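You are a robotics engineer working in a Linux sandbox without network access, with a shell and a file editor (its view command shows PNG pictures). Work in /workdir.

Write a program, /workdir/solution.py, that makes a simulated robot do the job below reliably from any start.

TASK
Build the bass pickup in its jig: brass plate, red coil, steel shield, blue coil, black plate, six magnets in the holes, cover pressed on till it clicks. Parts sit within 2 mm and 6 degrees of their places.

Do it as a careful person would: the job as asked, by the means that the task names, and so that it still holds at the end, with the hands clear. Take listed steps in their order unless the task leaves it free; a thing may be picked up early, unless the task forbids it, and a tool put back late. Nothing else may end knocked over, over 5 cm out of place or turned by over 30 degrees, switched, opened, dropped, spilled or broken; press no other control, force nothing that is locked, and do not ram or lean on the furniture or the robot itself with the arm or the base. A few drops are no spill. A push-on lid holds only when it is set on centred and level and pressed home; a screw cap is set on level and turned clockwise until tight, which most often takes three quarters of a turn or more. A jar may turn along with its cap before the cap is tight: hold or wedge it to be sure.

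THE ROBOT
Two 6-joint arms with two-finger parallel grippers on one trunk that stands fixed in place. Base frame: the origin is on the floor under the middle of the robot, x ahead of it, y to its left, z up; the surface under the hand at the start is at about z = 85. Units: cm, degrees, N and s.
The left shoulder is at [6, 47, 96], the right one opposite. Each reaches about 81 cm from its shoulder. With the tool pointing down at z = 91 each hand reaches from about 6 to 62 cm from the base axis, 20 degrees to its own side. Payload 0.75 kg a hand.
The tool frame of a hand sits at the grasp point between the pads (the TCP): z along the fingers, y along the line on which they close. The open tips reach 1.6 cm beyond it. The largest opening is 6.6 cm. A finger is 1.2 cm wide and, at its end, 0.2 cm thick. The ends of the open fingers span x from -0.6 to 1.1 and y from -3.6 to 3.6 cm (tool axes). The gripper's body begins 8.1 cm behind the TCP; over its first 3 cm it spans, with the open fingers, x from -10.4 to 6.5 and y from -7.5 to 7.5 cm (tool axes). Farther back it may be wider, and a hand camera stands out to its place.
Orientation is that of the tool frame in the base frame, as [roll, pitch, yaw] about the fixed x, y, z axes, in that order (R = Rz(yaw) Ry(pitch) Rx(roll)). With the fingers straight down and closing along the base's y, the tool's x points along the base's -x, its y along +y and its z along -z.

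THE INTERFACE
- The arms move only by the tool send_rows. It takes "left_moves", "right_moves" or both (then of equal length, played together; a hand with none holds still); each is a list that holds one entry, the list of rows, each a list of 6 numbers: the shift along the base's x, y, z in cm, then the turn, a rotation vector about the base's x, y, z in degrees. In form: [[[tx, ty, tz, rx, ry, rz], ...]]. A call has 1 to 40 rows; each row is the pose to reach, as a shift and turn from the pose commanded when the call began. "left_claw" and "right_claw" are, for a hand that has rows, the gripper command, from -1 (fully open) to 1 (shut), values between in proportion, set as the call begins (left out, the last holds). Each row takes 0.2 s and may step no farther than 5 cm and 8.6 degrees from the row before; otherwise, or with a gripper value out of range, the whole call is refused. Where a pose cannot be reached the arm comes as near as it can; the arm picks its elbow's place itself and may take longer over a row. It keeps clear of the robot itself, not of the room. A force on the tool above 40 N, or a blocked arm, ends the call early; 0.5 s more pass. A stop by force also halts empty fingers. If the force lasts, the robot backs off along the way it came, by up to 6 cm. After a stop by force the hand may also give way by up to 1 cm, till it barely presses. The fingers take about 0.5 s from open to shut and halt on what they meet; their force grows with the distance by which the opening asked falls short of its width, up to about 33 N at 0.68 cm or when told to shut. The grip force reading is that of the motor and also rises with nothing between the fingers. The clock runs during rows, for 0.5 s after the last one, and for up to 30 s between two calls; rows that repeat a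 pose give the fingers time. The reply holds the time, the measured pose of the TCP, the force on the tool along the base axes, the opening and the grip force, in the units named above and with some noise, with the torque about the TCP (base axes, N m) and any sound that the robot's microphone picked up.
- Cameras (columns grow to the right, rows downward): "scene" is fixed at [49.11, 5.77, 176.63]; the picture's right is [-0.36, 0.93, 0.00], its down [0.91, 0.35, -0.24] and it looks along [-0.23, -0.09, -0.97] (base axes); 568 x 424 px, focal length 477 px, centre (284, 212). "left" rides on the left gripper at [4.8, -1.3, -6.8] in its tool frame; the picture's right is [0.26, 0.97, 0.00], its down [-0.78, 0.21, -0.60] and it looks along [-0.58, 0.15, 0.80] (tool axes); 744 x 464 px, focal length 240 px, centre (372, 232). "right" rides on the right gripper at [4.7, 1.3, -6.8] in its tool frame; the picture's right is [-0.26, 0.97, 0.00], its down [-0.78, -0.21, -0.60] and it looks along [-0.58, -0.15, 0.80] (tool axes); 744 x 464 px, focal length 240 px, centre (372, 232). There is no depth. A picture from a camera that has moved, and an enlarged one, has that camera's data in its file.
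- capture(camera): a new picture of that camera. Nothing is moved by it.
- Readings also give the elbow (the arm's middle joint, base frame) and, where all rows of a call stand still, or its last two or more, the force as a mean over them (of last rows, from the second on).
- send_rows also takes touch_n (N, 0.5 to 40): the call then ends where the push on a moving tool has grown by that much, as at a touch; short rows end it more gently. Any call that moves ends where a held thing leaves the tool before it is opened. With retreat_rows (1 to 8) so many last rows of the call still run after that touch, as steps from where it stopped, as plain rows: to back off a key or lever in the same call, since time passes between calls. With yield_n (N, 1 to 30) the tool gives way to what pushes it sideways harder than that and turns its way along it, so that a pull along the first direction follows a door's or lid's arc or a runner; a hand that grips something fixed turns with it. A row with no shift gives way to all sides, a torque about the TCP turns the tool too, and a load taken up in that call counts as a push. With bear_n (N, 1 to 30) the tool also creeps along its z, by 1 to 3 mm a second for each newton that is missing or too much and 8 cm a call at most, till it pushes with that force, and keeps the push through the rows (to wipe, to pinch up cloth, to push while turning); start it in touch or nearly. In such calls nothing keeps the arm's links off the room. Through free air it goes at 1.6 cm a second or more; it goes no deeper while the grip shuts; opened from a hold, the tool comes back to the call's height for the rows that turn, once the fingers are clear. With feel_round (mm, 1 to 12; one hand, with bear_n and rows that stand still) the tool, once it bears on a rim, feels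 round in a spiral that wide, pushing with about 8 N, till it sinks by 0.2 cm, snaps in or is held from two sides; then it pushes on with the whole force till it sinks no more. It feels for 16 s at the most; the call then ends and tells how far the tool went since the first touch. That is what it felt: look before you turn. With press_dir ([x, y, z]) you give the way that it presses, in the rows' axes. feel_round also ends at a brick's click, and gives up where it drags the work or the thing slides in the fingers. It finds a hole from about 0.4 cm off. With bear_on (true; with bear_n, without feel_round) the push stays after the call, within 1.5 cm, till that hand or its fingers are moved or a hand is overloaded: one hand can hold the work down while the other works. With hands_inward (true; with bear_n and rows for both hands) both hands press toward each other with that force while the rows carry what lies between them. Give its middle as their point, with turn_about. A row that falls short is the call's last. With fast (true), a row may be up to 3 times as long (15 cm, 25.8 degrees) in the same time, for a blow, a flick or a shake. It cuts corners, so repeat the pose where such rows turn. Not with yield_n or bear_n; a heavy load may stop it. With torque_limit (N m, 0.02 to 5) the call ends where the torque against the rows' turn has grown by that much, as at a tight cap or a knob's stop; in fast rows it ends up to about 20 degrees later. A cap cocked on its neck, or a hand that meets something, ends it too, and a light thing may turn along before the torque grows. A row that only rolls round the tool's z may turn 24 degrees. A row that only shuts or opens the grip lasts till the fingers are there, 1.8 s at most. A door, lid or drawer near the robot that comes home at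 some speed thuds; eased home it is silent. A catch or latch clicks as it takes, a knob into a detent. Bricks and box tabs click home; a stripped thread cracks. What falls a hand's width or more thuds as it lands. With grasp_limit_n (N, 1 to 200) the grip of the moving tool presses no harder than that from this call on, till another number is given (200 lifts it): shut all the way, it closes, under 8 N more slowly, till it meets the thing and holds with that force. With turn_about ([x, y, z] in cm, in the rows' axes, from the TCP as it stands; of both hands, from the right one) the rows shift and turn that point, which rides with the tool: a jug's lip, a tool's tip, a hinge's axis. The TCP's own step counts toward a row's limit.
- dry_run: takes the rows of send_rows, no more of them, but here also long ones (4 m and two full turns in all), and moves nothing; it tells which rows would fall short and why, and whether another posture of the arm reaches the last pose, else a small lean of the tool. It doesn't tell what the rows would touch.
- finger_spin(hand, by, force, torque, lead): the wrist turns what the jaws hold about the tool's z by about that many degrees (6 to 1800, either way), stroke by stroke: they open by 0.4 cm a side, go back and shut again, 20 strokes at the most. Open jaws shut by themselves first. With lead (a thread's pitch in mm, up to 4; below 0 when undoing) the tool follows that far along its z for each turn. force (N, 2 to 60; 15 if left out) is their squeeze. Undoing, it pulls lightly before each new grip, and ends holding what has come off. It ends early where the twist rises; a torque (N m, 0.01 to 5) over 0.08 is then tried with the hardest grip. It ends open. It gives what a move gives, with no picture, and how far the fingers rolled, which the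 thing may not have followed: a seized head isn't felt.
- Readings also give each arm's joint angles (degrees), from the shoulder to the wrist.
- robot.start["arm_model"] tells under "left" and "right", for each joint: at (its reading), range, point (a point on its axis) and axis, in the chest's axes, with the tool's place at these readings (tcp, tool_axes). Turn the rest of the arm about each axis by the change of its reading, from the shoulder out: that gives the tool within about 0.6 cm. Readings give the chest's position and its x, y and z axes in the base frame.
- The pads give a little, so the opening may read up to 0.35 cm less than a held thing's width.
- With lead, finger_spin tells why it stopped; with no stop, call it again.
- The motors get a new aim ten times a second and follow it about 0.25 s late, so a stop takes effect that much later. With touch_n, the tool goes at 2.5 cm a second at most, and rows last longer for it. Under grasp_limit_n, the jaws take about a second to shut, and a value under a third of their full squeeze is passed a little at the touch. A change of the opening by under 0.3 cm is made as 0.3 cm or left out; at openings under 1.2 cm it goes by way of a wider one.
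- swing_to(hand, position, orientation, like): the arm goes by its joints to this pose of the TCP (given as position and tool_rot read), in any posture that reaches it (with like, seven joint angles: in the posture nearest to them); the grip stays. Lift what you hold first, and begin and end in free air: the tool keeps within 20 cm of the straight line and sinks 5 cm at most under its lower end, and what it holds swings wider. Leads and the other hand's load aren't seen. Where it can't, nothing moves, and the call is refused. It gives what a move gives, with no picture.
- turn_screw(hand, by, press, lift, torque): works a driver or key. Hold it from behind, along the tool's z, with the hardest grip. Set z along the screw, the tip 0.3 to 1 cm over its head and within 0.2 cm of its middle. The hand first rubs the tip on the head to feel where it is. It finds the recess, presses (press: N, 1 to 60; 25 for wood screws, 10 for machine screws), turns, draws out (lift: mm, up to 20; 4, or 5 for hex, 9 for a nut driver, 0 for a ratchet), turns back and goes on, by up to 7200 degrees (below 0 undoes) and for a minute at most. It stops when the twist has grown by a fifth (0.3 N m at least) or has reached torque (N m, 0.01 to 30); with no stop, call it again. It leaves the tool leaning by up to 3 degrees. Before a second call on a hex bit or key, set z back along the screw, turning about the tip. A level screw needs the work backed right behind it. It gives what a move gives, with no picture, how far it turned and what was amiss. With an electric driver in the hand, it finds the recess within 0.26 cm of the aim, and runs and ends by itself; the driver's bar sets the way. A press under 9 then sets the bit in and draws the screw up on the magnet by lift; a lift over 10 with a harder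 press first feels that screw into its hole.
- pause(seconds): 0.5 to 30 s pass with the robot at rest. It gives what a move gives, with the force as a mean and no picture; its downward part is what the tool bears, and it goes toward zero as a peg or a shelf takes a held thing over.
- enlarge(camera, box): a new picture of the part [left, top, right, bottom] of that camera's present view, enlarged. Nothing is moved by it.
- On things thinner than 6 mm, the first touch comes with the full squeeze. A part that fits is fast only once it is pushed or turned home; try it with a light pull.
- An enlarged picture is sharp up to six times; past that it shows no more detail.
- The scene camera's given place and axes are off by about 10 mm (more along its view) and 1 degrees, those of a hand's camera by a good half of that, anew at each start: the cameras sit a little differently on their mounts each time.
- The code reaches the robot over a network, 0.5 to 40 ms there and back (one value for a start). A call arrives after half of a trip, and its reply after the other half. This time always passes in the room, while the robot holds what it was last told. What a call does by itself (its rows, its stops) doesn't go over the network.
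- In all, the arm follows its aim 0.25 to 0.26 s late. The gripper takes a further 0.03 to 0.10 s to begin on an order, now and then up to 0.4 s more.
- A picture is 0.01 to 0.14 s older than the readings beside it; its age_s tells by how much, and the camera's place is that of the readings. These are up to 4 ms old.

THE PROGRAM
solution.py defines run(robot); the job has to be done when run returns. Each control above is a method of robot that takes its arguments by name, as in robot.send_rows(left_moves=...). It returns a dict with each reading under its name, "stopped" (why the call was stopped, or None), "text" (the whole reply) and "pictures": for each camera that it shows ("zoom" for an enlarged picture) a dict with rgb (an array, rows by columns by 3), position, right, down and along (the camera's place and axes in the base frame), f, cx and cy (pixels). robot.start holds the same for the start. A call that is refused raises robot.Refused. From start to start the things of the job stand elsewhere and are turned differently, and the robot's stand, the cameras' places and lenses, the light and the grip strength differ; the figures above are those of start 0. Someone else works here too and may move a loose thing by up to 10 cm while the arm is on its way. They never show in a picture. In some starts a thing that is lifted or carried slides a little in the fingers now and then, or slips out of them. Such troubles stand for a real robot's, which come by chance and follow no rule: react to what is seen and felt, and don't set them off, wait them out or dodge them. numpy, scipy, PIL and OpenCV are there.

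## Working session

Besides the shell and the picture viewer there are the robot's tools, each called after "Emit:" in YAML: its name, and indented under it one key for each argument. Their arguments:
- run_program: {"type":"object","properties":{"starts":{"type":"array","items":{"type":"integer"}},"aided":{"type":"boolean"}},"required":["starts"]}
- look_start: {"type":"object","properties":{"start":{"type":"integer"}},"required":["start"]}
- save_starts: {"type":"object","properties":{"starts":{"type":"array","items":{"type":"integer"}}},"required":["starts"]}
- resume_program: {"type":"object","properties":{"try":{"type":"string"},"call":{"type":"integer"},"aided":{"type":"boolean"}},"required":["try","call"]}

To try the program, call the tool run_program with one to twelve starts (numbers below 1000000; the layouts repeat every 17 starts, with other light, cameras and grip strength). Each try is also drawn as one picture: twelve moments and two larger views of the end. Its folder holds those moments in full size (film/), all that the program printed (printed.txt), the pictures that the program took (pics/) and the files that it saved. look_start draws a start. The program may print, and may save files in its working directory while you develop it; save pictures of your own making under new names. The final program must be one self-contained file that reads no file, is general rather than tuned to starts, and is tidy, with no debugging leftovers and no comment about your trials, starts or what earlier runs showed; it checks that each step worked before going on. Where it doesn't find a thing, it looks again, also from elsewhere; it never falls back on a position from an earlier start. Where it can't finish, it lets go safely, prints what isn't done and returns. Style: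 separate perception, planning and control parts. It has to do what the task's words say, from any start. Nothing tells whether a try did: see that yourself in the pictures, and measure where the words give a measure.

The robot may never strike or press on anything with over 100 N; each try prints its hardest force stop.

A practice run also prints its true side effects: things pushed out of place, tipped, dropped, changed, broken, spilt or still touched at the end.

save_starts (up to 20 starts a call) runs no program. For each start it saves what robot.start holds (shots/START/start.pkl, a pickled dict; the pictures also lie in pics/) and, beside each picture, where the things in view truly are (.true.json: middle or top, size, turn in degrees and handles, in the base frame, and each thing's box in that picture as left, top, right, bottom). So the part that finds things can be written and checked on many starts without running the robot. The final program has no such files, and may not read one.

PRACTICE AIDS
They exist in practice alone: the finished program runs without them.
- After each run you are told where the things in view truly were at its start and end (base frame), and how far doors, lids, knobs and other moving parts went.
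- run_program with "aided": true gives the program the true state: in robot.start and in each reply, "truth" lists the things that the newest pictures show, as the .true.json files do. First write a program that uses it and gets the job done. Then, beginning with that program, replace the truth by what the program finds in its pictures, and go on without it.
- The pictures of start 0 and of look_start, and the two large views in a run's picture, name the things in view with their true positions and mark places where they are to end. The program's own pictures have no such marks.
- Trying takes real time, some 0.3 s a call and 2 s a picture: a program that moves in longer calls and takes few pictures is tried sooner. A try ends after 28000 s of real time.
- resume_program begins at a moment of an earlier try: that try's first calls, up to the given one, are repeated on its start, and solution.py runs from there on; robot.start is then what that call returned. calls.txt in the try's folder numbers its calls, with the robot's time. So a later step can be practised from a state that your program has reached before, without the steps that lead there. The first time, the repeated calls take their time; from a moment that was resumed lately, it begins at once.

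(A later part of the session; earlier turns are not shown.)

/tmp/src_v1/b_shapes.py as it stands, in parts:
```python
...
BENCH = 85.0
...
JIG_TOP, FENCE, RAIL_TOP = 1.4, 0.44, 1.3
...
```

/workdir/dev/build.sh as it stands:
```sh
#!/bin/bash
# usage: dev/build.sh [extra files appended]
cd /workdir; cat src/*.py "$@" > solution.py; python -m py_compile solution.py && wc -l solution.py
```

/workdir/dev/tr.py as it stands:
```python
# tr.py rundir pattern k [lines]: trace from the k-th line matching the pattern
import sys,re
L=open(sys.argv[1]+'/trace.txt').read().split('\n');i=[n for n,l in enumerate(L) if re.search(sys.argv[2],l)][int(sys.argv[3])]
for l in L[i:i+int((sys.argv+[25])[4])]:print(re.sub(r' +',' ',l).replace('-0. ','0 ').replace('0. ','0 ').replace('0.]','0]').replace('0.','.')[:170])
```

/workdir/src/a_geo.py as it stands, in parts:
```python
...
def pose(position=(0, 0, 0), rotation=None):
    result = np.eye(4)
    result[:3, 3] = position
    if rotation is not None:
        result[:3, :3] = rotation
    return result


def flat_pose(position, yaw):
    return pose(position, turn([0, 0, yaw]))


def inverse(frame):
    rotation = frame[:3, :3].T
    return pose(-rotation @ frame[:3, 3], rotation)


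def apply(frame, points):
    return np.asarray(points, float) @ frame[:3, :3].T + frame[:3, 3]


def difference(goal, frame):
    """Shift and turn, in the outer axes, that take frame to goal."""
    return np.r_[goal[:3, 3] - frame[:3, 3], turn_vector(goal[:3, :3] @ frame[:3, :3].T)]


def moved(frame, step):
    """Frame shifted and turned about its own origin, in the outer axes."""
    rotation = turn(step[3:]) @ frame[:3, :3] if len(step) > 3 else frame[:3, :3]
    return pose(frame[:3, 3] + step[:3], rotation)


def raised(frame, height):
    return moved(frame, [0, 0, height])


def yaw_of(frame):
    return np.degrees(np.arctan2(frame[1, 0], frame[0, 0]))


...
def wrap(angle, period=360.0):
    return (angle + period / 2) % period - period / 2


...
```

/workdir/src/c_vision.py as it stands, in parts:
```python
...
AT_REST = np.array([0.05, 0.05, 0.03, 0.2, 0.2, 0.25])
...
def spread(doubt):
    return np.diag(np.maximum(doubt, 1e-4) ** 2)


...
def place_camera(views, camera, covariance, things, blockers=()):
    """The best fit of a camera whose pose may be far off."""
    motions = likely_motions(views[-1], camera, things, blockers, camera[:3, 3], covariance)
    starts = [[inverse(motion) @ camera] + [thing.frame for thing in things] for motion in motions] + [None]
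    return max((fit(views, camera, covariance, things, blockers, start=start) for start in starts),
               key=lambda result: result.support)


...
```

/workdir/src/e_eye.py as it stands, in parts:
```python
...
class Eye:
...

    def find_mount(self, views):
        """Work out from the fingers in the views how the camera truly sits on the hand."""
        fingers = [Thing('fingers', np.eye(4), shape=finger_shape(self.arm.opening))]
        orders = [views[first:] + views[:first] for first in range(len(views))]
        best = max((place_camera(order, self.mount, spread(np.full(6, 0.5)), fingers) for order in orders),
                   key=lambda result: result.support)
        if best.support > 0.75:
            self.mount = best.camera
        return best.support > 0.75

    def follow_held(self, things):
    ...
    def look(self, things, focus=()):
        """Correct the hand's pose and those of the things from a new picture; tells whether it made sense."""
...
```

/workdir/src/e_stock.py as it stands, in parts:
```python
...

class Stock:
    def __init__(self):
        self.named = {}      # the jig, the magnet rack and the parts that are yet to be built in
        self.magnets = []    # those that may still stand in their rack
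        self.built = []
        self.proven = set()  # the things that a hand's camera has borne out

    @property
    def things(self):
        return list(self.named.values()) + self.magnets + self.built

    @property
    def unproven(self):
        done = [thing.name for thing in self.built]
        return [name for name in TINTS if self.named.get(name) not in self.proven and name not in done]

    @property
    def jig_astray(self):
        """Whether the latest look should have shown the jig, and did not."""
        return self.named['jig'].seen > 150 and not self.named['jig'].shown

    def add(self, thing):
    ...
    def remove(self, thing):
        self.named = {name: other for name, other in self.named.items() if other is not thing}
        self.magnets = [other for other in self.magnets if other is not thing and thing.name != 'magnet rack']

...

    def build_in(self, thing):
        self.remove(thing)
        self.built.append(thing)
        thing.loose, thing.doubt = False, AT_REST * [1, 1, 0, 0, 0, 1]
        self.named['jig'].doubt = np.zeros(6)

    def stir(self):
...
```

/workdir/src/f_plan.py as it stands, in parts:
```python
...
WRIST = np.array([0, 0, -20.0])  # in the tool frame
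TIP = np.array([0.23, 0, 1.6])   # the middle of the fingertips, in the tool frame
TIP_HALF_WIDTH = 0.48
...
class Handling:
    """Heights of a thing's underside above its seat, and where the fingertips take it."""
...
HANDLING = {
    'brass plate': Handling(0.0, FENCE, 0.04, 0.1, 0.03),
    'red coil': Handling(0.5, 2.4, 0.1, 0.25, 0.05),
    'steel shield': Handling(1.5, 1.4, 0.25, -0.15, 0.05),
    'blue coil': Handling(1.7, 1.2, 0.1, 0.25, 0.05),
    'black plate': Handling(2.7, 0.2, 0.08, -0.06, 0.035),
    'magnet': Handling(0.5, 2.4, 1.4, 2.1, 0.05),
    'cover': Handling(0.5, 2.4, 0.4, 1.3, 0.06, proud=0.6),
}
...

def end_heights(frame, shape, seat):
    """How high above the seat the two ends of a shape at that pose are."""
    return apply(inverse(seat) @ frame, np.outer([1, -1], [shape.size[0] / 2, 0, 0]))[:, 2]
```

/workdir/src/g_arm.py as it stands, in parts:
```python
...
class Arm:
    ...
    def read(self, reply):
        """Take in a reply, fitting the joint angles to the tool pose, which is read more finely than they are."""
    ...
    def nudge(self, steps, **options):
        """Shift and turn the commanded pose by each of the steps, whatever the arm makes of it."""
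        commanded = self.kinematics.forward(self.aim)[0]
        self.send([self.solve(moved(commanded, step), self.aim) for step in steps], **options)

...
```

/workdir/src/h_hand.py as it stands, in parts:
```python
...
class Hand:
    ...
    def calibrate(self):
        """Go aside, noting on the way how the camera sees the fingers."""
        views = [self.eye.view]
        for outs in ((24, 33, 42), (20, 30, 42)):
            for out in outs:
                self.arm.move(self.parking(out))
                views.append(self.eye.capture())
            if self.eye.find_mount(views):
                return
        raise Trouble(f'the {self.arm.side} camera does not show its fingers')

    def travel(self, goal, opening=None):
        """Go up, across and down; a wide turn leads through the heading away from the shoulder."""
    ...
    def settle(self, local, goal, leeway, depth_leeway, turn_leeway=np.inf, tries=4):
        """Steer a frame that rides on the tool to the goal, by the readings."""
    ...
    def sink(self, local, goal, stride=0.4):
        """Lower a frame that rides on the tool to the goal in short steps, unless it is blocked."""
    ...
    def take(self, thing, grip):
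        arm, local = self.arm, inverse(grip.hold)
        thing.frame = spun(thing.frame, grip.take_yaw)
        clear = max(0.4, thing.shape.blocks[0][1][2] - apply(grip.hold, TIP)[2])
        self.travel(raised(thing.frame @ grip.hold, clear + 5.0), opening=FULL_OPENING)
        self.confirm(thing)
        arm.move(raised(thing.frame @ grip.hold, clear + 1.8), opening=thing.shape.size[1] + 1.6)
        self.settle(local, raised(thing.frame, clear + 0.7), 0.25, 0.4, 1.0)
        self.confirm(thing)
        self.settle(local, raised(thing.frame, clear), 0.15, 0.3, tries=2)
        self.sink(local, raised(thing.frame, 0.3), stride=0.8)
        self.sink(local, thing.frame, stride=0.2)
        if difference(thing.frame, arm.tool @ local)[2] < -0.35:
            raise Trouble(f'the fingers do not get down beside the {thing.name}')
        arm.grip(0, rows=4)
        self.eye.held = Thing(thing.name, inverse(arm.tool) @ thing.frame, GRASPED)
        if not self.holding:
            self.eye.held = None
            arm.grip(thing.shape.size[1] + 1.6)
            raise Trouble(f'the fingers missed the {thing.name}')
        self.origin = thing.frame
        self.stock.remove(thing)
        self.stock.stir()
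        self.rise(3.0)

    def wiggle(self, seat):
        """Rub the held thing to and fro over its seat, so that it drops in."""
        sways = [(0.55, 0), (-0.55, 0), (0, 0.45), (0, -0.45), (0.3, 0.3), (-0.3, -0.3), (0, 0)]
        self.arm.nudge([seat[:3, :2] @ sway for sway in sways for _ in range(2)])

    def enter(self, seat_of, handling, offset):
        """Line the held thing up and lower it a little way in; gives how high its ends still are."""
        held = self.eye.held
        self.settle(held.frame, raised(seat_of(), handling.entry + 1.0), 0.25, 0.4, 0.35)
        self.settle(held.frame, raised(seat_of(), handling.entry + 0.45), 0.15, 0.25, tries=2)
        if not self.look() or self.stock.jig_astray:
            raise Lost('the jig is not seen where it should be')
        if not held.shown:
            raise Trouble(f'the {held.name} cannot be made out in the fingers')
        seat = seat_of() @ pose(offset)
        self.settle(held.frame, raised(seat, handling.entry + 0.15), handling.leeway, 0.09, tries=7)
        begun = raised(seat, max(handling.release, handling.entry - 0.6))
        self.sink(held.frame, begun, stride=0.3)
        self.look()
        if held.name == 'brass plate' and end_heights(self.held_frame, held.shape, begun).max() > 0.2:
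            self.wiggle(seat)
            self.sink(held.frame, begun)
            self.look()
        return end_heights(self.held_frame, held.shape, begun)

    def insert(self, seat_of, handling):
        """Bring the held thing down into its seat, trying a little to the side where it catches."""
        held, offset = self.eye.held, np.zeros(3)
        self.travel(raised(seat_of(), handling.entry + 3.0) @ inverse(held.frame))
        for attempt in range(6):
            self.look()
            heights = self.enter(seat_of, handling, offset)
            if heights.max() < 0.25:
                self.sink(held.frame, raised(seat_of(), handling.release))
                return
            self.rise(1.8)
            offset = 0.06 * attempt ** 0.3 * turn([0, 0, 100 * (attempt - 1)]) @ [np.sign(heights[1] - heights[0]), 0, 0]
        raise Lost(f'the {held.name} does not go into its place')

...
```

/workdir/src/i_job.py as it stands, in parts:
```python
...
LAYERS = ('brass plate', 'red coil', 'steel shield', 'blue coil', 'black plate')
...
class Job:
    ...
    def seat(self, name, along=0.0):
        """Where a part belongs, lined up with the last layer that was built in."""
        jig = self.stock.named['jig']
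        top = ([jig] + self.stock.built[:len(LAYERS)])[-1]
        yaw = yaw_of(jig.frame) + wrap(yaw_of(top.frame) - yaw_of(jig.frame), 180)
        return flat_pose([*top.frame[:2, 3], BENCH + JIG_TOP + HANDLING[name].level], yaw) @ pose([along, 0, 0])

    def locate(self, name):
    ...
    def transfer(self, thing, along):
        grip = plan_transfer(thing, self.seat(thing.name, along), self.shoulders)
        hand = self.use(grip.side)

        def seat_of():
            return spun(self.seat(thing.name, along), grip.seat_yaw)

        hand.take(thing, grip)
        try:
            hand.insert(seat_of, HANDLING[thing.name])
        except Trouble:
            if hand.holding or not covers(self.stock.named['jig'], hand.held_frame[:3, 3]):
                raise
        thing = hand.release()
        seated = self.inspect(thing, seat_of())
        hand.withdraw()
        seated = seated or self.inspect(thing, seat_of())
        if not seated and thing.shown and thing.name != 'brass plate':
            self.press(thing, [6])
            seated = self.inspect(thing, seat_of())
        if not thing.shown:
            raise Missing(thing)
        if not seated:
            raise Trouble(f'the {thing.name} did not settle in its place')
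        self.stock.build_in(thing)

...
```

```bash
cd /workdir && cp -r src src_bak19 && python - <<'EOF'
import re
def sub(f,a,b):
    s=open(f).read();assert s.count(a)==1,(f,a,s.count(a));open(f,'w').write(s.replace(a,b))
# 1. finger calibration
sub('src/e_eye.py','''    def find_mount(self, views):''','''    def find_mount(self, views, enough):''')
sub('src/e_eye.py','''        best = max((place_camera(order, self.mount, spread(np.full(6, 0.5)), fingers) for order in orders),
                   key=lambda result: result.support)
        if best.support > 0.75:
            self.mount = best.camera
        return best.support > 0.75
''','''        best = max((place_camera(order, self.mount, spread(np.repeat([shift, 0.5], 3)), fingers)
                    for order in orders for shift in (0.5, 0.9)), key=lambda result: result.support)
        if best.support > enough:
            self.mount = best.camera
        return best.support > enough
''')
sub('src/h_hand.py','''        for outs in ((24, 33, 42), (20, 30, 42)):''','''        for outs, enough in (((24, 33, 42), 0.85), ((20, 30, 42), 0.7)):''')
sub('src/h_hand.py','''find_mount(views):''','''find_mount(views, enough):''')
# 2. fingertips
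sub('src/f_plan.py','''TIP = np.array([0.23, 0, 1.6])''','''TIP = np.array([0.23, 0, 1.7])''')
sub('src/f_plan.py','''Handling(0.0, FENCE, 0.04, 0.1, 0.03)''','''Handling(0.0, FENCE, 0.04, 0.15, 0.03)''')
sub('src/f_plan.py','''Handling(0.5, 2.4, 0.1, 0.25, 0.05)''','''Handling(0.5, 2.4, 0.1, 0.3, 0.05)''')
sub('src/f_plan.py','''Handling(1.7, 1.2, 0.1, 0.25, 0.05)''','''Handling(1.7, 1.2, 0.1, 0.3, 0.05)''')
sub('src/f_plan.py','''0.08, -0.06, 0.035)''','''0.08, -0.12, 0.035)''')
sub('src/f_plan.py','''1.4, 2.1, 0.05)''','''1.4, 2.0, 0.05)''')
sub('src/f_plan.py','''0.4, 1.3, 0.06''','''0.4, 1.2, 0.06''')
sub('src/f_plan.py','''def end_heights(''','''def plan_sighting(seat, handling, side):
    """Where to hold a thing so that the camera sees past it to its seat; side 1 is away from the robot."""
    aside = raised(seat, max(handling.entry + 3.0, 4.0))
    return aside @ pose([-3.0, 4.0 * side * np.sign(seat[0, 1]), 0])


def release_height(held, handling):
    """How near its seat a held thing can come, given that the fingertips may reach below it."""
    tips = apply(inverse(held.frame), TIP + np.outer([-1, 1], [TIP_HALF_WIDTH, 0, 0]))
    return max(handling.release, 0.03 - tips[:, 2].min())


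def end_heights(''')
sub('src/h_hand.py','''        self.sink(local, raised(thing.frame, 0.3), stride=0.8)
        self.sink(local, thing.frame, stride=0.2)
''','''        self.sink(local, raised(thing.frame, 0.45), stride=0.8)
        self.sink(local, thing.frame, stride=0.2)
        if difference(thing.frame, arm.tool @ local)[2] > 0.12:
            self.settle(local, raised(thing.frame, 0.15), 0.25, 0.15, tries=3)
            self.sink(local, thing.frame, stride=0.15)
''')
sub('src/h_hand.py','''        sways = [(0.55, 0), (-0.55, 0), (0, 0.45), (0, -0.45), (0.3, 0.3), (-0.3, -0.3), (0, 0)]
        self.arm.nudge([seat[:3, :2] @ sway for sway in sways for _ in range(2)])
''','''        sways = [(0.55, 0, 0), (-0.55, 0, 0), (0, 0.45, 0), (0, -0.45, 0), (0, 0, 1.5), (0, 0, -1.5),
                 (0.3, 0.3, 0), (-0.3, -0.3, 0), (0, 0, 0)]
        self.arm.nudge([np.r_[seat[:3, :2] @ (x, y), 0, 0, yaw] for x, y, yaw in sways for _ in range(2)])
''')
sub('src/h_hand.py','''raised(seat, max(handling.release, handling.entry - 0.6))''','''raised(seat, max(release_height(held, handling), handling.entry - 0.6))''')
sub('src/h_hand.py','''        self.travel(raised(seat_of(), handling.entry + 3.0) @ inverse(held.frame))
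        for attempt in range(6):
            self.look()
            heights = self.enter(seat_of, handling, offset)
            if heights.max() < 0.25:
                self.sink(held.frame, raised(seat_of(), handling.release))
''','''        for attempt in range(6):
            if attempt % 2 == 0:
                self.sight(seat_of, handling, (-1) ** (attempt // 2))
            self.look()
            heights = self.enter(seat_of, handling, offset)
            if heights.max() < 0.25:
                self.sink(held.frame, raised(seat_of(), release_height(held, handling)))
''')
sub('src/h_hand.py','''    def wiggle(self''','''    def sight(self, seat_of, handling, side):
        """Bring the held thing over its seat; a long one would hide that, so look from beside it first."""
        held = self.eye.held
        if held.name != 'magnet':
            self.travel(plan_sighting(seat_of(), handling, side) @ inverse(held.frame))
            self.look()
        self.travel(raised(seat_of(), handling.entry + 3.0) @ inverse(held.frame))

    def wiggle(self''')
EOF
grep -h "inspect" runs/019_start5*/trace.txt | head -60
```

```text
=> inspect True [ 0.03 -0.06 -0.   -0.    0.    0.06]
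=> inspect True [-0.03  0.02  0.   -0.   -0.   -0.19]
=> inspect True [ 0.01  0.07  0.    0.   -0.   -0.07]
=> inspect True [ 0.04 -0.03  0.    0.    0.    0.14]
=> inspect True [-0.06  0.04  0.   -0.   -0.   -0.18]
=> inspect True [ 0.05 -0.    0.    0.    0.   -0.  ]
=> inspect True [ 0.01 -0.03 -0.    0.   -0.   -0.  ]
=> inspect True [ 0.  0.  0.  0. -0.  0.]
=> inspect True [ 0.    0.03  0.   -0.   -0.    0.  ]
=> inspect True [-0.01 -0.01  0.    0.   -0.    0.  ]
=> inspect True [-0.05 -0.06 -0.    0.   -0.    0.  ]
=> inspect True [ 0.05 -0.05  0.   -0.    0.   -0.01]
=> inspect True [-0.04  0.    0.    0.    0.   -0.09]
=> inspect True [-0.04  0.    0.   -0.   -0.   -0.1 ]
=> inspect True [ 0.01  0.02  0.    0.   -0.   -0.1 ]
=> inspect True [ 0.    0.03  0.    0.   -0.   -0.17]
=> inspect True [-0.    0.01  0.    0.   -0.    0.2 ]
=> inspect True [ 0.04  0.01  0.    0.    0.   -0.  ]
=> inspect True [ 0.05 -0.04  0.    0.    0.   -0.  ]
=> inspect True [-0.04  0.03  0.   -0.   -0.   -0.  ]
=> inspect True [ 0.01  0.01  0.   -0.    0.    0.  ]
=> inspect True [ 0.01  0.04  0.   -0.    0.    0.  ]
=> inspect True [ 0.03 -0.02  0.    0.    0.   -0.  ]
=> inspect True [ 0.07 -0.17  0.    0.    0.   -0.12]
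=> inspect True [-0.05 -0.03  0.    0.   -0.   -0.31]
=> inspect True [ 0.02 -0.    0.   -0.   -0.    0.09]
=> inspect True [ 0.01 -0.02  0.    0.   -0.   -0.03]
=> inspect True [-0.03  0.01  0.    0.   -0.    0.24]
=> inspect True [-0.   -0.   -0.    0.    0.    0.15]
=> inspect True [ 0.05  0.    0.   -0.    0.   -0.  ]
=> inspect True [ 0.07  0.02  0.   -0.    0.   -0.  ]
=> inspect True [ 0.05  0.03  0.   -0.    0.   -0.  ]
=> inspect True [ 0.03  0.01  0.   -0.    0.   -0.  ]
=> inspect True [ 0.01 -0.    0.    0.    0.   -0.  ]
=> inspect True [ 0.05 -0.02  0.    0.    0.   -0.  ]
=> inspect True [-0.01 -0.05  0.    0.   -0.    0.12]
=> inspect True [ 0.06 -0.03 -0.   -0.    0.    0.33]
=> inspect True [-0.   -0.01  0.   -0.   -0.   -0.01]
=> inspect True [-0.    0.03  0.    0.   -0.   -0.04]
=> inspect True [-0.03 -0.    0.    0.    0.   -0.19]
=> inspect True [-0.02 -0.02  0.   -0.    0.   -0.16]
=> inspect True [ 0.02  0.01  0.   -0.    0.   -0.  ]
=> inspect True [ 0.01  0.    0.    0.   -0.    0.  ]
=> inspect True [ 0.   -0.02 -0.    0.    0.    0.  ]
=> inspect True [ 0.02  0.01  0.   -0.    0.    0.  ]
=> inspect True [-0.02 -0.03 -0.    0.   -0.    0.  ]
=> inspect True [-0.03 -0.03 -0.    0.   -0.   -0.  ]
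=> inspect True [-0.05 -0.02  0.   -0.   -0.   -0.14]
```

```bash
cd /workdir && python - <<'EOF'
def sub(f,a,b):
    s=open(f).read();assert s.count(a)==1,(f,a,s.count(a));open(f,'w').write(s.replace(a,b))
sub('src/e_stock.py','''class Stock:
    def __init__(self):''','''FENCE_PLAY = np.array([0.06, 0.06, 0, 0, 0, 0.4])  # how far the brass plate can shift and turn in the jig


class Stock:
    def __init__(self):''')
sub('src/e_stock.py','''        self.built = []
''','''        self.built = []
        self.shift = np.zeros(6)  # of what is built, from the middle of the jig
''')
sub('src/e_stock.py','''    @property
    def unproven(self):''','''    @property
    def stack(self):
        """The frame of the pickup that is being built."""
        return raised(moved(self.named['jig'].frame, self.shift), JIG_TOP)

    @property
    def unproven(self):''')
sub('src/e_stock.py','''    def build_in(self, thing):
        self.remove(thing)
        self.built.append(thing)
        thing.loose, thing.doubt = False, AT_REST * [1, 1, 0, 0, 0, 1]
        self.named['jig'].doubt = np.zeros(6)
''','''    def build_in(self, thing, seat):
        """The pins line the parts up, so where each one is seen to lie tells where they all are."""
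        self.remove(thing)
        self.built.append(thing)
        before, weight = self.stack, 0.15 if thing.name == 'magnet' else 0.5
        self.shift = np.clip(self.shift + weight * difference(thing.frame, seat), -FENCE_PLAY, FENCE_PLAY)
        thing.frame, thing.loose = seat, False
        for part in self.built:
            part.frame = self.stack @ inverse(before) @ part.frame
        thing.doubt = self.named['jig'].doubt = np.zeros(6)
''')
sub('src/i_job.py','''        """Where a part belongs, lined up with the last layer that was built in."""
        jig = self.stock.named['jig']
        top = ([jig] + self.stock.built[:len(LAYERS)])[-1]
        yaw = yaw_of(jig.frame) + wrap(yaw_of(top.frame) - yaw_of(jig.frame), 180)
        return flat_pose([*top.frame[:2, 3], BENCH + JIG_TOP + HANDLING[name].level], yaw) @ pose([along, 0, 0])
''','''        return self.stock.stack @ pose([along, 0, HANDLING[name].level])
''')
sub('src/i_job.py','''self.stock.build_in(thing)''','''self.stock.build_in(thing, seat_of())''')
EOF
dev/build.sh dev/hooks.py; cat dev/replay.py | head -50
```

```text
1786 solution.py
# replay.py rundir first last [carry]: rerun Eye.look on saved looks
import sys;_a=sys.argv;sys.argv=_a[:1]
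exec(open('dev/show.py').read());exec(src('f','g'));sys.argv=_a
np.set_printoptions(precision=2,suppress=True,linewidth=220)
class Rb:pass
rb=Rb();rb.start=pickle.load(open('shots/0/start.pkl','rb'))
arms={s:Arm(rb,s) for s in('left','right')};eyes={s:Eye(rb,arms[s]) for s in arms}
def replay(d,n,things=None,fresh=True):
    L,v=load(d,n);a=arms[L['side']];e=eyes[L['side']]
    if fresh:a.calibration.state=L['state'].copy();a.calibration.covariance=L['cov'].copy()
    else:a.calibration.travelled(L['q']-a.joints)
    a.joints=L['q'];a.opening=L['opening'];e.mount=L['mount']
    e.held=L['held'] and Thing(*L['held'])
    if things is None:
        things=[Thing(*t) for t in L['things']]
        for t,l in zip(things,L.get('loose',[True]*99)):t.loose=l and (t.name!='jig' or n<5)
    def cap():e.view=v;return v
    e.capture=cap;was=[t.frame for t in things];t0=time.time()
    ok=e.look(things,[things[i] for i in L['focus']])
    print(n,ok,'%.1fs'%(time.time()-t0),' '.join('%s:%d/%d'%(t.name[:3],t.seen,100*t.support)+(str(difference(t.frame,w)[[0,1,5]]) if norm(difference(t.frame,w)[:3])>.3 else '') for t,w in zip(things,was) if t.seen>60))
    return things,e
if __name__=='__main__' and len(sys.argv)>3:
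    things=None;done=set()
    for n in range(int(sys.argv[2]),int(sys.argv[3])+1):
        s=load(sys.argv[1],n)[0]['side'];c='carry' in sys.argv
        things,e=replay(sys.argv[1],n,things if c else None,not c or s not in done);done.add(s)
```

Emit:
run_program:
  starts: [46,54,55,56,57,58,59,60]
  aided: true

```text
start 46: the program ran to its end; ended at 583 s after 462 calls; force stops 0; side effects: none; picture: runs/020_start46/film.png
truly, at the start (base frame, cm): brass plate middle [42.1, 8.4, 87.7], turned -1.0 degrees; red coil middle [41.9, -4.4, 86.8], turned -1.0 degrees; steel shield middle [41.8, -10.6, 86.4], turned -1.0 degrees; blue coil middle [42.1, 14.8, 86.8], turned -1.0 degrees; black plate middle [42.0, 1.8, 86.4], turned -1.0 degrees; pole magnet middle [25.3, -7.0, 86.9], turned -88.0 degrees; pole magnet middle [25.4, -11.0, 86.9], turned -88.0 degrees; pole magnet middle [25.6, -15.0, 86.9], turned -88.0 degrees; pole magnet middle [29.1, -6.9, 86.9], turned -88.0 degrees; pole magnet middle [29.2, -10.9, 86.9], turned -88.0 degrees; pole magnet middle [29.3, -14.9, 86.9], turned -88.0 degrees; pickup cover middle [42.2, 21.4, 87.6], turned -1.0 degrees; magnet rack middle [27.3, -10.9, 85.7], turned -88.0 degrees; pickup parts rack middle [42.0, 5.2, 85.6], turned -91.0 degrees; felt buffing block middle [58.0, -8.0, 86.5], turned -78.0 degrees; sanding block middle [58.0, 4.0, 86.5], turned -10.0 degrees
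truly, at the end (base frame, cm): brass plate middle [29.6, 9.0, 87.8], turned -90.0 degrees; black plate middle [29.6, 9.0, 89.2], turned -90.0 degrees; pole magnet middle [29.6, 11.5, 88.3], turned -78.0 degrees; pole magnet middle [29.6, 8.1, 88.3], turned -87.0 degrees; pole magnet middle [29.6, 4.7, 88.3], turned -84.0 degrees; pole magnet middle [29.6, 13.2, 88.3], turned -78.0 degrees; pole magnet middle [29.6, 9.8, 88.3], turned -78.0 degrees; pole magnet middle [29.6, 6.4, 88.3], turned -72.0 degrees; pickup cover middle [29.6, 9.0, 88.3], turned -90.0 degrees; magnet rack middle [27.2, -11.1, 85.7], turned -89.0 degrees
c459 The pickup is built.
 bra:o red:o ste:o blu:o bla:o mag:xxo mag:o mag:o mag:o mag:o mag:o cov:o

start 54: the program ran to its end; ended at 510 s after 409 calls; force stops 0; side effects: pu blue is still touched; picture: runs/020_start54/film.png
truly, at the start (base frame, cm): brass plate middle [47.4, 5.8, 87.7], turned 1.0 degrees; red coil middle [47.6, -7.0, 86.8], turned 1.0 degrees; steel shield middle [47.6, -13.2, 86.4], turned 1.0 degrees; blue coil middle [47.4, 12.2, 86.8], turned 1.0 degrees; black plate middle [47.5, -0.8, 86.4], turned 1.0 degrees; pole magnet middle [32.2, -9.9, 86.9], turned -81.0 degrees; pole magnet middle [32.8, -13.8, 86.9], turned -81.0 degrees; pole magnet middle [33.4, -17.8, 86.9], turned -81.0 degrees; pole magnet middle [36.0, -9.3, 86.9], turned -81.0 degrees; pole magnet middle [36.6, -13.3, 86.9], turned -81.0 degrees; pole magnet middle [37.2, -17.2, 86.9], turned -81.0 degrees; pickup cover middle [47.3, 18.8, 87.6], turned 1.0 degrees; magnet rack middle [34.7, -13.6, 85.7], turned -81.0 degrees; pickup parts rack middle [47.5, 2.6, 85.6], turned -89.0 degrees; sanding block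 middle [63.0, 4.0, 86.5], turned -10.0 degrees; felt buffing block middle [63.0, -8.0, 86.5], turned -78.0 degrees
truly, at the end (base frame, cm): brass plate middle [33.7, 8.6, 88.2], turned -77.0 degrees; red coil middle [33.7, 8.6, 87.8], turned 103.0 degrees; steel shield middle [33.7, 8.6, 88.4], turned 103.0 degrees; blue coil middle [44.1, 14.3, 89.5], turned 1.0 degrees; black plate middle [47.5, -0.8, 86.4], turned 1.0 degrees; pole magnet middle [32.2, -9.9, 86.9], turned -81.0 degrees; pole magnet middle [32.8, -13.8, 86.9], turned -81.0 degrees; pole magnet middle [33.4, -17.8, 86.9], turned -81.0 degrees; pole magnet middle [36.0, -9.3, 86.9], turned -81.0 degrees; pole magnet middle [36.6, -13.3, 86.9], turned -81.0 degrees; pole magnet middle [37.2, -17.2, 86.9], turned -81.0 degrees; pickup cover middle [47.3, 18.8, 87.6], turned 1.0 degrees; pickup parts rack middle [47.5, 2.6, 85.6], turned -89.0 degrees; sanding block middle [63.0, 4.0, 86.5], turned -10.0 degrees; magnet rack middle [34.7, -13.6, 85.7], turned -81.0 degrees; felt buffing block middle [63.0, -8.0, 86.5], turned -78.0 degrees
c32 Trying again, as the left hand was stopped: stopped in row 6 (left hand): the held thing left the tool; the commanded pose is now the measured one.
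c255 Trying again, as the blue coil does not go into its place.
c391 Trying again, as the blue coil does not go into its place.
c393 Trying again, as the left hand cannot get there.
c395 Trying again, as the left hand cannot get there.
c397 Trying again, as the left hand cannot get there.
c399 Trying again, as the left hand cannot get there.
c401 Trying again, as the left hand cannot get there.
c403 Trying again, as the left hand cannot get there.
c403 Giving up, as 8 attempts at one step failed. Not done: blue coil, black plate, magnet, magnet, magnet, magnet, magnet, magnet, cover, pressing the cover home.
c405 The hand is not clear yet, as the left hand cannot get there.
c407 The hand is not clear yet, as the left hand cannot get there.
c409 The hand is not clear yet, as the left hand cannot get there.
 bra:o red:xo ste:o blu:xxxxxx blu:xxxxxx

start 55: the program ran to its end; ended at 534 s after 418 calls; force stops 0; side effects: none; picture: runs/020_start55/film.png
truly, at the start (base frame, cm): brass plate middle [47.5, 6.2, 87.7], turned -2.0 degrees; red coil middle [47.0, -6.5, 86.8], turned -2.0 degrees; steel shield middle [46.8, -12.7, 86.4], turned -2.0 degrees; blue coil middle [47.7, 12.6, 86.8], turned -2.0 degrees; black plate middle [47.2, -0.3, 86.4], turned -2.0 degrees; pole magnet middle [31.4, -19.5, 86.9], turned -94.0 degrees; pole magnet middle [31.2, -23.5, 86.9], turned -94.0 degrees; pole magnet middle [30.9, -27.5, 86.9], turned -94.0 degrees; pole magnet middle [35.2, -19.7, 86.9], turned -94.0 degrees; pole magnet middle [35.0, -23.7, 86.9], turned -94.0 degrees; pole magnet middle [34.7, -27.7, 86.9], turned -94.0 degrees; pickup cover middle [48.0, 19.2, 87.6], turned -2.0 degrees; magnet rack middle [33.1, -23.6, 85.7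], turned -94.0 degrees; pickup parts rack middle [47.4, 3.1, 85.6], turned -92.0 degrees; felt buffing block middle [63.0, -18.0, 86.5], turned -78.0 degrees; wax tin lid middle [65.0, -28.0, 87.9], turned -90.0 degrees
truly, at the end (base frame, cm): black plate middle [34.6, -1.0, 89.2], turned -90.0 degrees; pole magnet middle [34.6, 3.3, 88.3], turned -80.0 degrees; pole magnet middle [34.6, -0.1, 88.3], turned -76.0 degrees; pole magnet middle [34.6, -3.5, 88.3], turned -66.0 degrees; pole magnet middle [34.6, 1.6, 88.3], turned -71.0 degrees; pole magnet middle [34.6, -1.8, 88.3], turned -72.0 degrees; pole magnet middle [34.6, -5.2, 88.3], turned -83.0 degrees; pickup cover middle [34.6, -1.0, 88.3], turned -89.0 degrees; magnet rack middle [33.0, -23.7, 85.7], turned -94.0 degrees
c415 The pickup is built.
 bra:o red:o ste:o blu:o bla:o mag:o mag:o mag:o mag:o mag:o mag:o cov:o

start 56: the program ran to its end; ended at 542 s after 414 calls; force stops 0; side effects: none; picture: runs/020_start56/film.png
truly, at the start (base frame, cm): brass plate middle [42.4, 1.9, 87.7], turned -1.0 degrees; red coil middle [42.2, -10.9, 86.8], turned -1.0 degrees; steel shield middle [42.1, -17.1, 86.4], turned -1.0 degrees; blue coil middle [42.5, 8.3, 86.8], turned -1.0 degrees; black plate middle [42.3, -4.7, 86.4], turned -1.0 degrees; pole magnet middle [28.1, -16.1, 86.9], turned -105.0 degrees; pole magnet middle [27.1, -19.9, 86.9], turned -105.0 degrees; pole magnet middle [26.0, -23.8, 86.9], turned -105.0 degrees; pole magnet middle [31.8, -17.0, 86.9], turned -105.0 degrees; pole magnet middle [30.7, -20.9, 86.9], turned -105.0 degrees; pole magnet middle [29.7, -24.8, 86.9], turned -105.0 degrees; pickup cover middle [42.6, 14.9, 87.6], turned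 -1.0 degrees; magnet rack middle [28.9, -20.4, 85.7], turned -105.0 degrees; pickup parts rack middle [42.3, -1.3, 85.6], turned -91.0 degrees; wax tin lid middle [60.0, -28.0, 87.9], turned -90.0 degrees; felt buffing block middle [58.0, -18.0, 86.5], turned -78.0 degrees
truly, at the end (base frame, cm): brass plate middle [29.6, -1.0, 87.8], turned -90.0 degrees; black plate middle [29.6, -0.9, 89.2], turned 90.0 degrees; pole magnet middle [29.6, 3.3, 88.3], turned -93.0 degrees; pole magnet middle [29.6, -0.1, 88.3], turned -98.0 degrees; pole magnet middle [29.6, -3.5, 88.3], turned -97.0 degrees; pole magnet middle [29.6, 1.6, 88.3], turned -95.0 degrees; pole magnet middle [29.6, -1.8, 88.3], turned -88.0 degrees; pole magnet middle [29.6, -5.2, 88.3], turned -94.0 degrees; pickup cover middle [29.6, -1.0, 88.3], turned -90.0 degrees; magnet rack middle [28.7, -20.6, 85.7], turned -106.0 degrees; wax tin lid middle [60.0, -28.0, 87.9], turned -90.0 degrees; wax tin middle [60.0, -28.0, 86.4], turned -90.0 degrees; felt buffing block middle [58.0, -18.0, 86.5], turned -78.0 degrees
c411 The pickup is built.
 bra:wo red:o ste:o blu:o bla:o mag:o mag:o mag:o mag:o mag:o mag:o! cov:o

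start 57: the program ran to its end; ended at 593 s after 312 calls; force stops 0; side effects: none; picture: runs/020_start57/film.png
truly, at the start (base frame, cm): brass plate middle [47.4, 0.6, 87.7], turned -1.0 degrees; red coil middle [47.1, -12.2, 86.8], turned -1.0 degrees; steel shield middle [47.0, -18.4, 86.4], turned -1.0 degrees; blue coil middle [47.5, 7.0, 86.8], turned -1.0 degrees; black plate middle [47.2, -6.0, 86.4], turned -1.0 degrees; pole magnet middle [33.1, -14.3, 86.9], turned -97.0 degrees; pole magnet middle [32.6, -18.2, 86.9], turned -97.0 degrees; pole magnet middle [32.1, -22.2, 86.9], turned -97.0 degrees; pole magnet middle [36.9, -14.7, 86.9], turned -97.0 degrees; pole magnet middle [36.4, -18.7, 86.9], turned -97.0 degrees; pole magnet middle [35.9, -22.7, 86.9], turned -97.0 degrees; pickup cover middle [47.6, 13.6, 87.6], turned -1.0 degrees; magnet rack middle [34.5, -18.5, 85.7], turned -97.0 degrees; pickup parts rack middle [47.3, -2.6, 85.6], turned -91.0 degrees; felt buffing block middle [63.0, -18.0, 86.5], turned -78.0 degrees; wax tin lid middle [65.0, -28.0, 87.9], turned -90.0 degrees
truly, at the end (base frame, cm): brass plate middle [34.6, -1.0, 87.8], turned -90.0 degrees; red coil middle [34.6, -1.0, 87.4], turned 90.0 degrees; steel shield middle [34.6, -1.0, 88.0], turned 90.0 degrees; blue coil middle [47.5, 7.0, 86.8], turned -1.0 degrees; black plate middle [47.2, -6.0, 86.4], turned -1.0 degrees; pole magnet middle [33.1, -14.3, 86.9], turned -97.0 degrees; pole magnet middle [32.6, -18.2, 86.9], turned -97.0 degrees; pole magnet middle [32.1, -22.2, 86.9], turned -97.0 degrees; pole magnet middle [36.9, -14.7, 86.9], turned -97.0 degrees; pole magnet middle [36.4, -18.7, 86.9], turned -97.0 degrees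; pole magnet middle [35.9, -22.7, 86.9], turned -97.0 degrees; pickup cover middle [47.6, 13.6, 87.6], turned -1.0 degrees; magnet rack middle [34.5, -18.5, 85.7], turned -97.0 degrees; wax tin lid middle [65.0, -28.0, 87.9], turned -90.0 degrees; wax tin middle [65.0, -28.0, 86.4], turned -90.0 degrees
c143 Trying again, as the steel shield is not where it was.
c167 Trying again, as the steel shield is not to be found.
c191 Trying again, as the steel shield is not to be found.
c215 Trying again, as the steel shield is not to be found.
c239 Trying again, as the steel shield is not to be found.
c263 Trying again, as the steel shield is not to be found.
c287 Trying again, as the steel shield is not to be found.
c311 Trying again, as the steel shield is not to be found.
c311 Giving up, as 8 attempts at one step failed. Not done: steel shield, blue coil, black plate, magnet, magnet, magnet, magnet, magnet, magnet, cover, pressing the cover home.
 bra:o red:o ste:xo!!

start 58: the program ran to its end; ended at 586 s after 471 calls; force stops 0; side effects: none; picture: runs/020_start58/film.png
truly, at the start (base frame, cm): brass plate middle [42.8, 16.9, 87.7], turned 2.0 degrees; red coil middle [43.2, 4.1, 86.8], turned 2.0 degrees; steel shield middle [43.5, -2.1, 86.4], turned 2.0 degrees; blue coil middle [42.6, 23.3, 86.8], turned 2.0 degrees; black plate middle [43.0, 10.3, 86.4], turned 2.0 degrees; pole magnet middle [27.4, -8.0, 86.9], turned -89.0 degrees; pole magnet middle [27.5, -12.0, 86.9], turned -89.0 degrees; pole magnet middle [27.5, -16.0, 86.9], turned -89.0 degrees; pole magnet middle [31.2, -7.9, 86.9], turned -89.0 degrees; pole magnet middle [31.3, -11.9, 86.9], turned -89.0 degrees; pole magnet middle [31.3, -15.9, 86.9], turned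 -89.0 degrees; pickup cover middle [42.4, 29.9, 87.6], turned 2.0 degrees; magnet rack middle [29.4, -12.0, 85.7], turned -89.0 degrees; pickup parts rack middle [42.9, 13.7, 85.6], turned -88.0 degrees; felt buffing block middle [58.0, -8.0, 86.5], turned -78.0 degrees; sanding block middle [58.0, 4.0, 86.5], turned -10.0 degrees
truly, at the end (base frame, cm): brass plate middle [29.6, 9.0, 87.8], turned -90.0 degrees; black plate middle [29.6, 8.9, 89.2], turned -90.0 degrees; pole magnet middle [29.6, 11.5, 88.3], turned -75.0 degrees; pole magnet middle [29.6, 8.1, 88.3], turned -66.0 degrees; pole magnet middle [29.6, 4.7, 88.3], turned -84.0 degrees; pole magnet middle [29.6, 13.2, 88.3], turned -79.0 degrees; pole magnet middle [29.6, 9.8, 88.3], turned -72.0 degrees; pole magnet middle [29.6, 6.4, 88.3], turned -69.0 degrees; pickup cover middle [29.6, 9.0, 88.3], turned -90.0 degrees; magnet rack middle [29.2, -12.3, 85.7], turned -90.0 degrees; pickup parts rack middle [42.9, 13.7, 85.6], turned -88.0 degrees
c468 The pickup is built.
 bra:wo red:xxo ste:o blu:o bla:o mag:o mag:o mag:xo mag:o mag:o mag:o cov:o

start 59: the program ran to its end; ended at 592 s after 476 calls; force stops 0; side effects: none; picture: runs/020_start59/film.png
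truly, at the start (base frame, cm): brass plate middle [47.4, 6.8, 87.7], turned 0.0 degrees; red coil middle [47.3, -6.0, 86.8], turned 0.0 degrees; steel shield middle [47.3, -12.2, 86.4], turned 0.0 degrees; blue coil middle [47.4, 13.2, 86.8], turned 0.0 degrees; black plate middle [47.3, 0.2, 86.4], turned 0.0 degrees; pole magnet middle [32.5, -3.9, 86.9], turned -94.0 degrees; pole magnet middle [32.2, -7.9, 86.9], turned -94.0 degrees; pole magnet middle [31.9, -11.9, 86.9], turned -94.0 degrees; pole magnet middle [36.3, -4.2, 86.9], turned -94.0 degrees; pole magnet middle [36.0, -8.2, 86.9], turned -94.0 degrees; pole magnet middle [35.7, -12.2, 86.9], turned -94.0 degrees; pickup cover middle [47.5, 19.8, 87.6], turned 0.0 degrees; magnet rack middle [34.1, -8.1, 85.7], turned -94.0 degrees; pickup parts rack middle [47.4, 3.6, 85.6], turned -90.0 degrees; felt buffing block middle [63.0, -8.0, 86.5], turned -78.0 degrees
truly, at the end (base frame, cm): brass plate middle [34.6, 9.0, 87.8], turned -90.0 degrees; black plate middle [34.6, 9.0, 89.2], turned -90.0 degrees; pole magnet middle [34.6, 13.2, 88.3], turned -77.0 degrees; pole magnet middle [34.6, 9.8, 88.3], turned -81.0 degrees; pole magnet middle [34.6, 6.4, 88.3], turned -90.0 degrees; pole magnet middle [34.6, 11.5, 88.3], turned -80.0 degrees; pole magnet middle [34.6, 8.1, 88.3], turned -82.0 degrees; pole magnet middle [34.6, 4.7, 88.3], turned -83.0 degrees; pickup cover middle [34.6, 9.0, 88.3], turned -90.0 degrees; magnet rack middle [34.0, -8.2, 85.7], turned -94.0 degrees
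c473 The pickup is built.
 bra:o red:o ste:xxo blu:o bla:o mag:o mag:o mag:o mag:xxxxo! mag:o mag:o cov:o

start 60: the program ran to its end; ended at 633 s after 440 calls; force stops 0; side effects: none; picture: runs/020_start60/film.png
truly, at the start (base frame, cm): brass plate middle [47.8, 8.0, 87.7], turned -1.0 degrees; red coil middle [47.6, -4.8, 86.8], turned -1.0 degrees; steel shield middle [47.5, -11.0, 86.4], turned -1.0 degrees; blue coil middle [47.9, 14.4, 86.8], turned -1.0 degrees; black plate middle [47.7, 1.4, 86.4], turned -1.0 degrees; pole magnet middle [32.2, -6.1, 86.9], turned -91.0 degrees; pole magnet middle [32.1, -10.1, 86.9], turned -91.0 degrees; pole magnet middle [32.0, -14.1, 86.9], turned -91.0 degrees; pole magnet middle [36.0, -6.2, 86.9], turned -91.0 degrees; pole magnet middle [35.9, -10.2, 86.9], turned -91.0 degrees; pole magnet middle [35.8, -14.2, 86.9], turned -91.0 degrees; pickup cover middle [48.0, 21.0, 87.6], turned -1.0 degrees; magnet rack middle [34.0, -10.2, 85.7], turned -91.0 degrees; pickup parts rack middle [47.7, 4.8, 85.6], turned -91.0 degrees; felt buffing block middle [63.0, -8.0, 86.5], turned -78.0 degrees; wax tin lid middle [65.0, -18.0, 87.9], turned -90.0 degrees
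truly, at the end (base frame, cm): brass plate middle [34.6, 9.0, 87.8], turned -90.0 degrees; red coil middle [34.6, 9.0, 87.4], turned 90.0 degrees; steel shield middle [34.6, 9.0, 88.0], turned 90.0 degrees; blue coil middle [34.6, 8.9, 88.6], turned -90.0 degrees; black plate middle [34.6, 9.0, 89.2], turned -90.0 degrees; pole magnet middle [34.6, 13.2, 88.3], turned -77.0 degrees; pole magnet middle [34.6, 11.5, 88.3], turned -76.0 degrees; pole magnet middle [34.6, 6.4, 88.3], turned -77.0 degrees; pole magnet middle [36.0, -6.3, 86.9], turned -92.0 degrees; pole magnet middle [34.6, 9.8, 88.3], turned -78.0 degrees; pole magnet middle [34.6, 8.1, 88.3], turned -67.0 degrees; pickup cover middle [48.0, 21.0, 87.6], turned -1.0 degrees; magnet rack middle [34.0, -10.2, 85.7], turned -92.0 degrees
c217 Trying again, as the magnet is not where it was.
c362 Trying again, as no magnet is left in the rack.
c373 Trying again, as no magnet is left in the rack.
c384 Trying again, as no magnet is left in the rack.
c395 Trying again, as no magnet is left in the rack.
c406 Trying again, as no magnet is left in the rack.
c417 Trying again, as no magnet is left in the rack.
c428 Trying again, as no magnet is left in the rack.
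c439 Trying again, as no magnet is left in the rack.
c439 Giving up, as 8 attempts at one step failed. Not done: magnet, cover, pressing the cover home.
 bra:o red:o ste:o blu:o bla:o mag:o mag:o mag:o! mag:xo mag:o
```

```bash
cd /workdir && python dev/tr.py runs/020_start54 'take brass' 0 60
```

```text
== take brass plate left tilt 12 c23 t=41
 L5 c25 l ok=1 d=[-.03 .07 -.06 -.03 -.06 -.1 ] jig:112/89 bra:625/80 moved [-.01 .02 0 0 0 -.14]
 settle .25 n=1 [ .13 -.01 .14 .23 .05 -.25] 
 L6 c28 l ok=1 d=[-.01 -.01 .01 -.06 0 -.12] jig:219/85 bra:881/76 moved [ 0 .01 0 0 0 -.07]
 settle .15 n=1 [.08 .04 .1 .67 .35 .07] 
 sink n=0 [.08 .04 .15 .67 .35 .07] 
 sink n=1 [ .09 -.04 .03 .67 .36 .15] 
 shut: opening 3.35 force 33.2
 !! c32 stopped in row 6 (left hand): the held thing left the tool; the commanded pose is now the measured one stopped in row 6 (left hand): the held thing left the tool;
## Trying again, as the left hand was stopped: stopped in row 6 (left hand): the held thing left the tool; the commanded pose is now the measured one.
== survey c34 t=57
 L7 c38 l ok=1 d=[ .01 -.04 .01 .02 .01 .07] jig:580/87
 L8 c40 l ok=1 d=[ .01 -.01 -.03 -.01 .02 .02] jig:733/85
 L9 c43 r ok=1 d=[-.01 .01 .01 .11 -.02 -.06] jig:556/87
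 L10 c45 r ok=1 d=[-.04 -.02 -.02 -.04 -.11 .07] jig:481/95 mag:128/44
 unproven [] views 4
 stock jig[32.9 9.7 85. ] mag[ 32.9 -12.9 85. ] cov[45.6 19.4 86.3] blu[45.6 12.8 86.3] red[45.7 -6.4 86.3] bla[45.7 -.2 86.3] ste[ 45.8 -12.6 86.3] bra[45.7 6.5 86.3] [n
== take brass plate left tilt 12 c46 t=84
 L11 c48 l ok=1 d=[0 .04 -.01 -.1 .02 -.06] jig:129/90 bra:625/78 moved [ .01 .02 0 0 0 -.16]
 settle .25 n=1 [ .03 -.02 -.05 .2 .14 -.52] 
 L12 c51 l ok=1 d=[-.01 -.01 0 -.02 -.03 -.08] jig:206/86 bra:879/78 moved [ 0 .01 0 0 0 -.09]
 settle .15 n=1 [ .02 -.05 -.01 .22 .17 -.35] 
 sink n=0 [ .02 -.05 .04 .22 .17 -.35] 
 sink n=2 [ .01 -.05 -.01 -.12 -.12 -.5 ] 
 shut: opening 3.35 force 32.9
== insert c56 t=98
 L13 c58 l ok=1 d=[ .01 .05 -.04 .04 -.08 .05] jig:408/79 held 919/72 [ .03 -.02 -.04 .1 .15 -.02]
 L14 c60 l ok=1 d=[ .03 -.04 -.01 .03 -.03 0 ] jig:418/88 held 900/71 [-.16 .05 .24 .59 -.98 -.13]
 settle .25 n=1 [ .15 0 .02 .42 -.14 .19] 
 settle .15 n=2 [ .13 -.13 .09 -.66 -.67 .8 ] 
 L15 c64 l ok=1 d=[0 0 .01 .08 -.04 -.02] jig:558/85 held 900/67 [0 -.01 -.01 -.01 -.06 -.04]
 settle .03 n=3 [ .01 .03 .04 -.94 -.84 .65] 
 sink n=5 [-.06 .1 .02 -.16 -.13 .4 ] 
 L16 c73 l ok=1 d=[-.01 -.01 0 .02 .01 .03] jig:682/84 held 892/62 [-.01 0 -.01 .06 .15 .01]
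=> enter [-.04 .03] 
 sink n=0 [-.05 .12 0 -.34 -.19 .37] 
 L17 c75 l ok=1 d=[0 0 0 0 0 -.01] jig:724/85 bra:845/66 moved [ .04 -.07 -.03 -.73 -.27 -.11]
 closer brass plate 845/66 [0 0 0 0 0 0]
=> inspect True [ .02 .03 0 0 0 -.11]
== take red coil right tilt 24 c78 t=126
 L18 c80 r ok=1 d=[-.02 -.03 -.01 -.02 -.07 -.03] red:1390/84 moved [0 .01 0 0 0 .08]
 settle .25 n=1 [-.06 -.05 -.08 .15 .13 -.24] 
 L19 c83 r ok=1 d=[-.03 .03 -.03 .04 -.04 .02] red:1425/79 moved [ 0 -.01 0 0 0 .07]
 settle .15 n=1 [ .02 -.06 0 .07 .08 -.25] 
 sink n=1 [ .08 .03 .14 .18 .04 -.24] 
 sink n=2 [ .06 .04 .15 .46 -.17 -.11] 
 settle .25 n=1 [-.06 -.05 -.07 .37 -.07 .17] 
 sink n=2 [-.11 .03 .03 .34 -.12 .04] 
 shut: opening 2.59 force 32.5
== insert c92 t=144
 L20 c94 r ok=1 d=[ .04 -.04 0 -.13 -.59 .2 ] jig:481/88 bra:405/55 held 1275/81 [ .05 -.02 -.03 -.95 .05 .28]
 L21 c96 r ok=1 d=[ .02 -.03 .04 .18 -.12 .09] jig:338/89 held 1275/75 [ 0 0 0 -.05 .02 .02]
 settle .25 n=2 [ .03 .09 -.07 -.06 .1 -.07] 
 settle .15 n=2 [-.01 .03 .03 0 .29 -.24] 
 L22 c101 r ok=1 d=[-.01 0 .03 .09 .09 .05] jig:385/78 held 1272/74 [-.01 0 0 -.05 .07 .03]
 settle .05 n=2 [-.03 -.01 -.07 .07 -.13 .03] 
 sink n=3 [-.02 -.03 -.53 -.23 .13 .01] B
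 L23 c107 r ok=1 d=[-.03 0 0 -.04 -.09 -.01] jig:400/78 held 1267/77 [-.01 0 0 -.04 .15 0 ]
=> enter [.53 .52] 
 L24 c109 r ok=1 d=[ .02 -.01 -.03 -.08 -.17 -.03] jig:360/81 bra:568/58 held 1267/74 [0 0 .01 -.02 .09 0 ]
```

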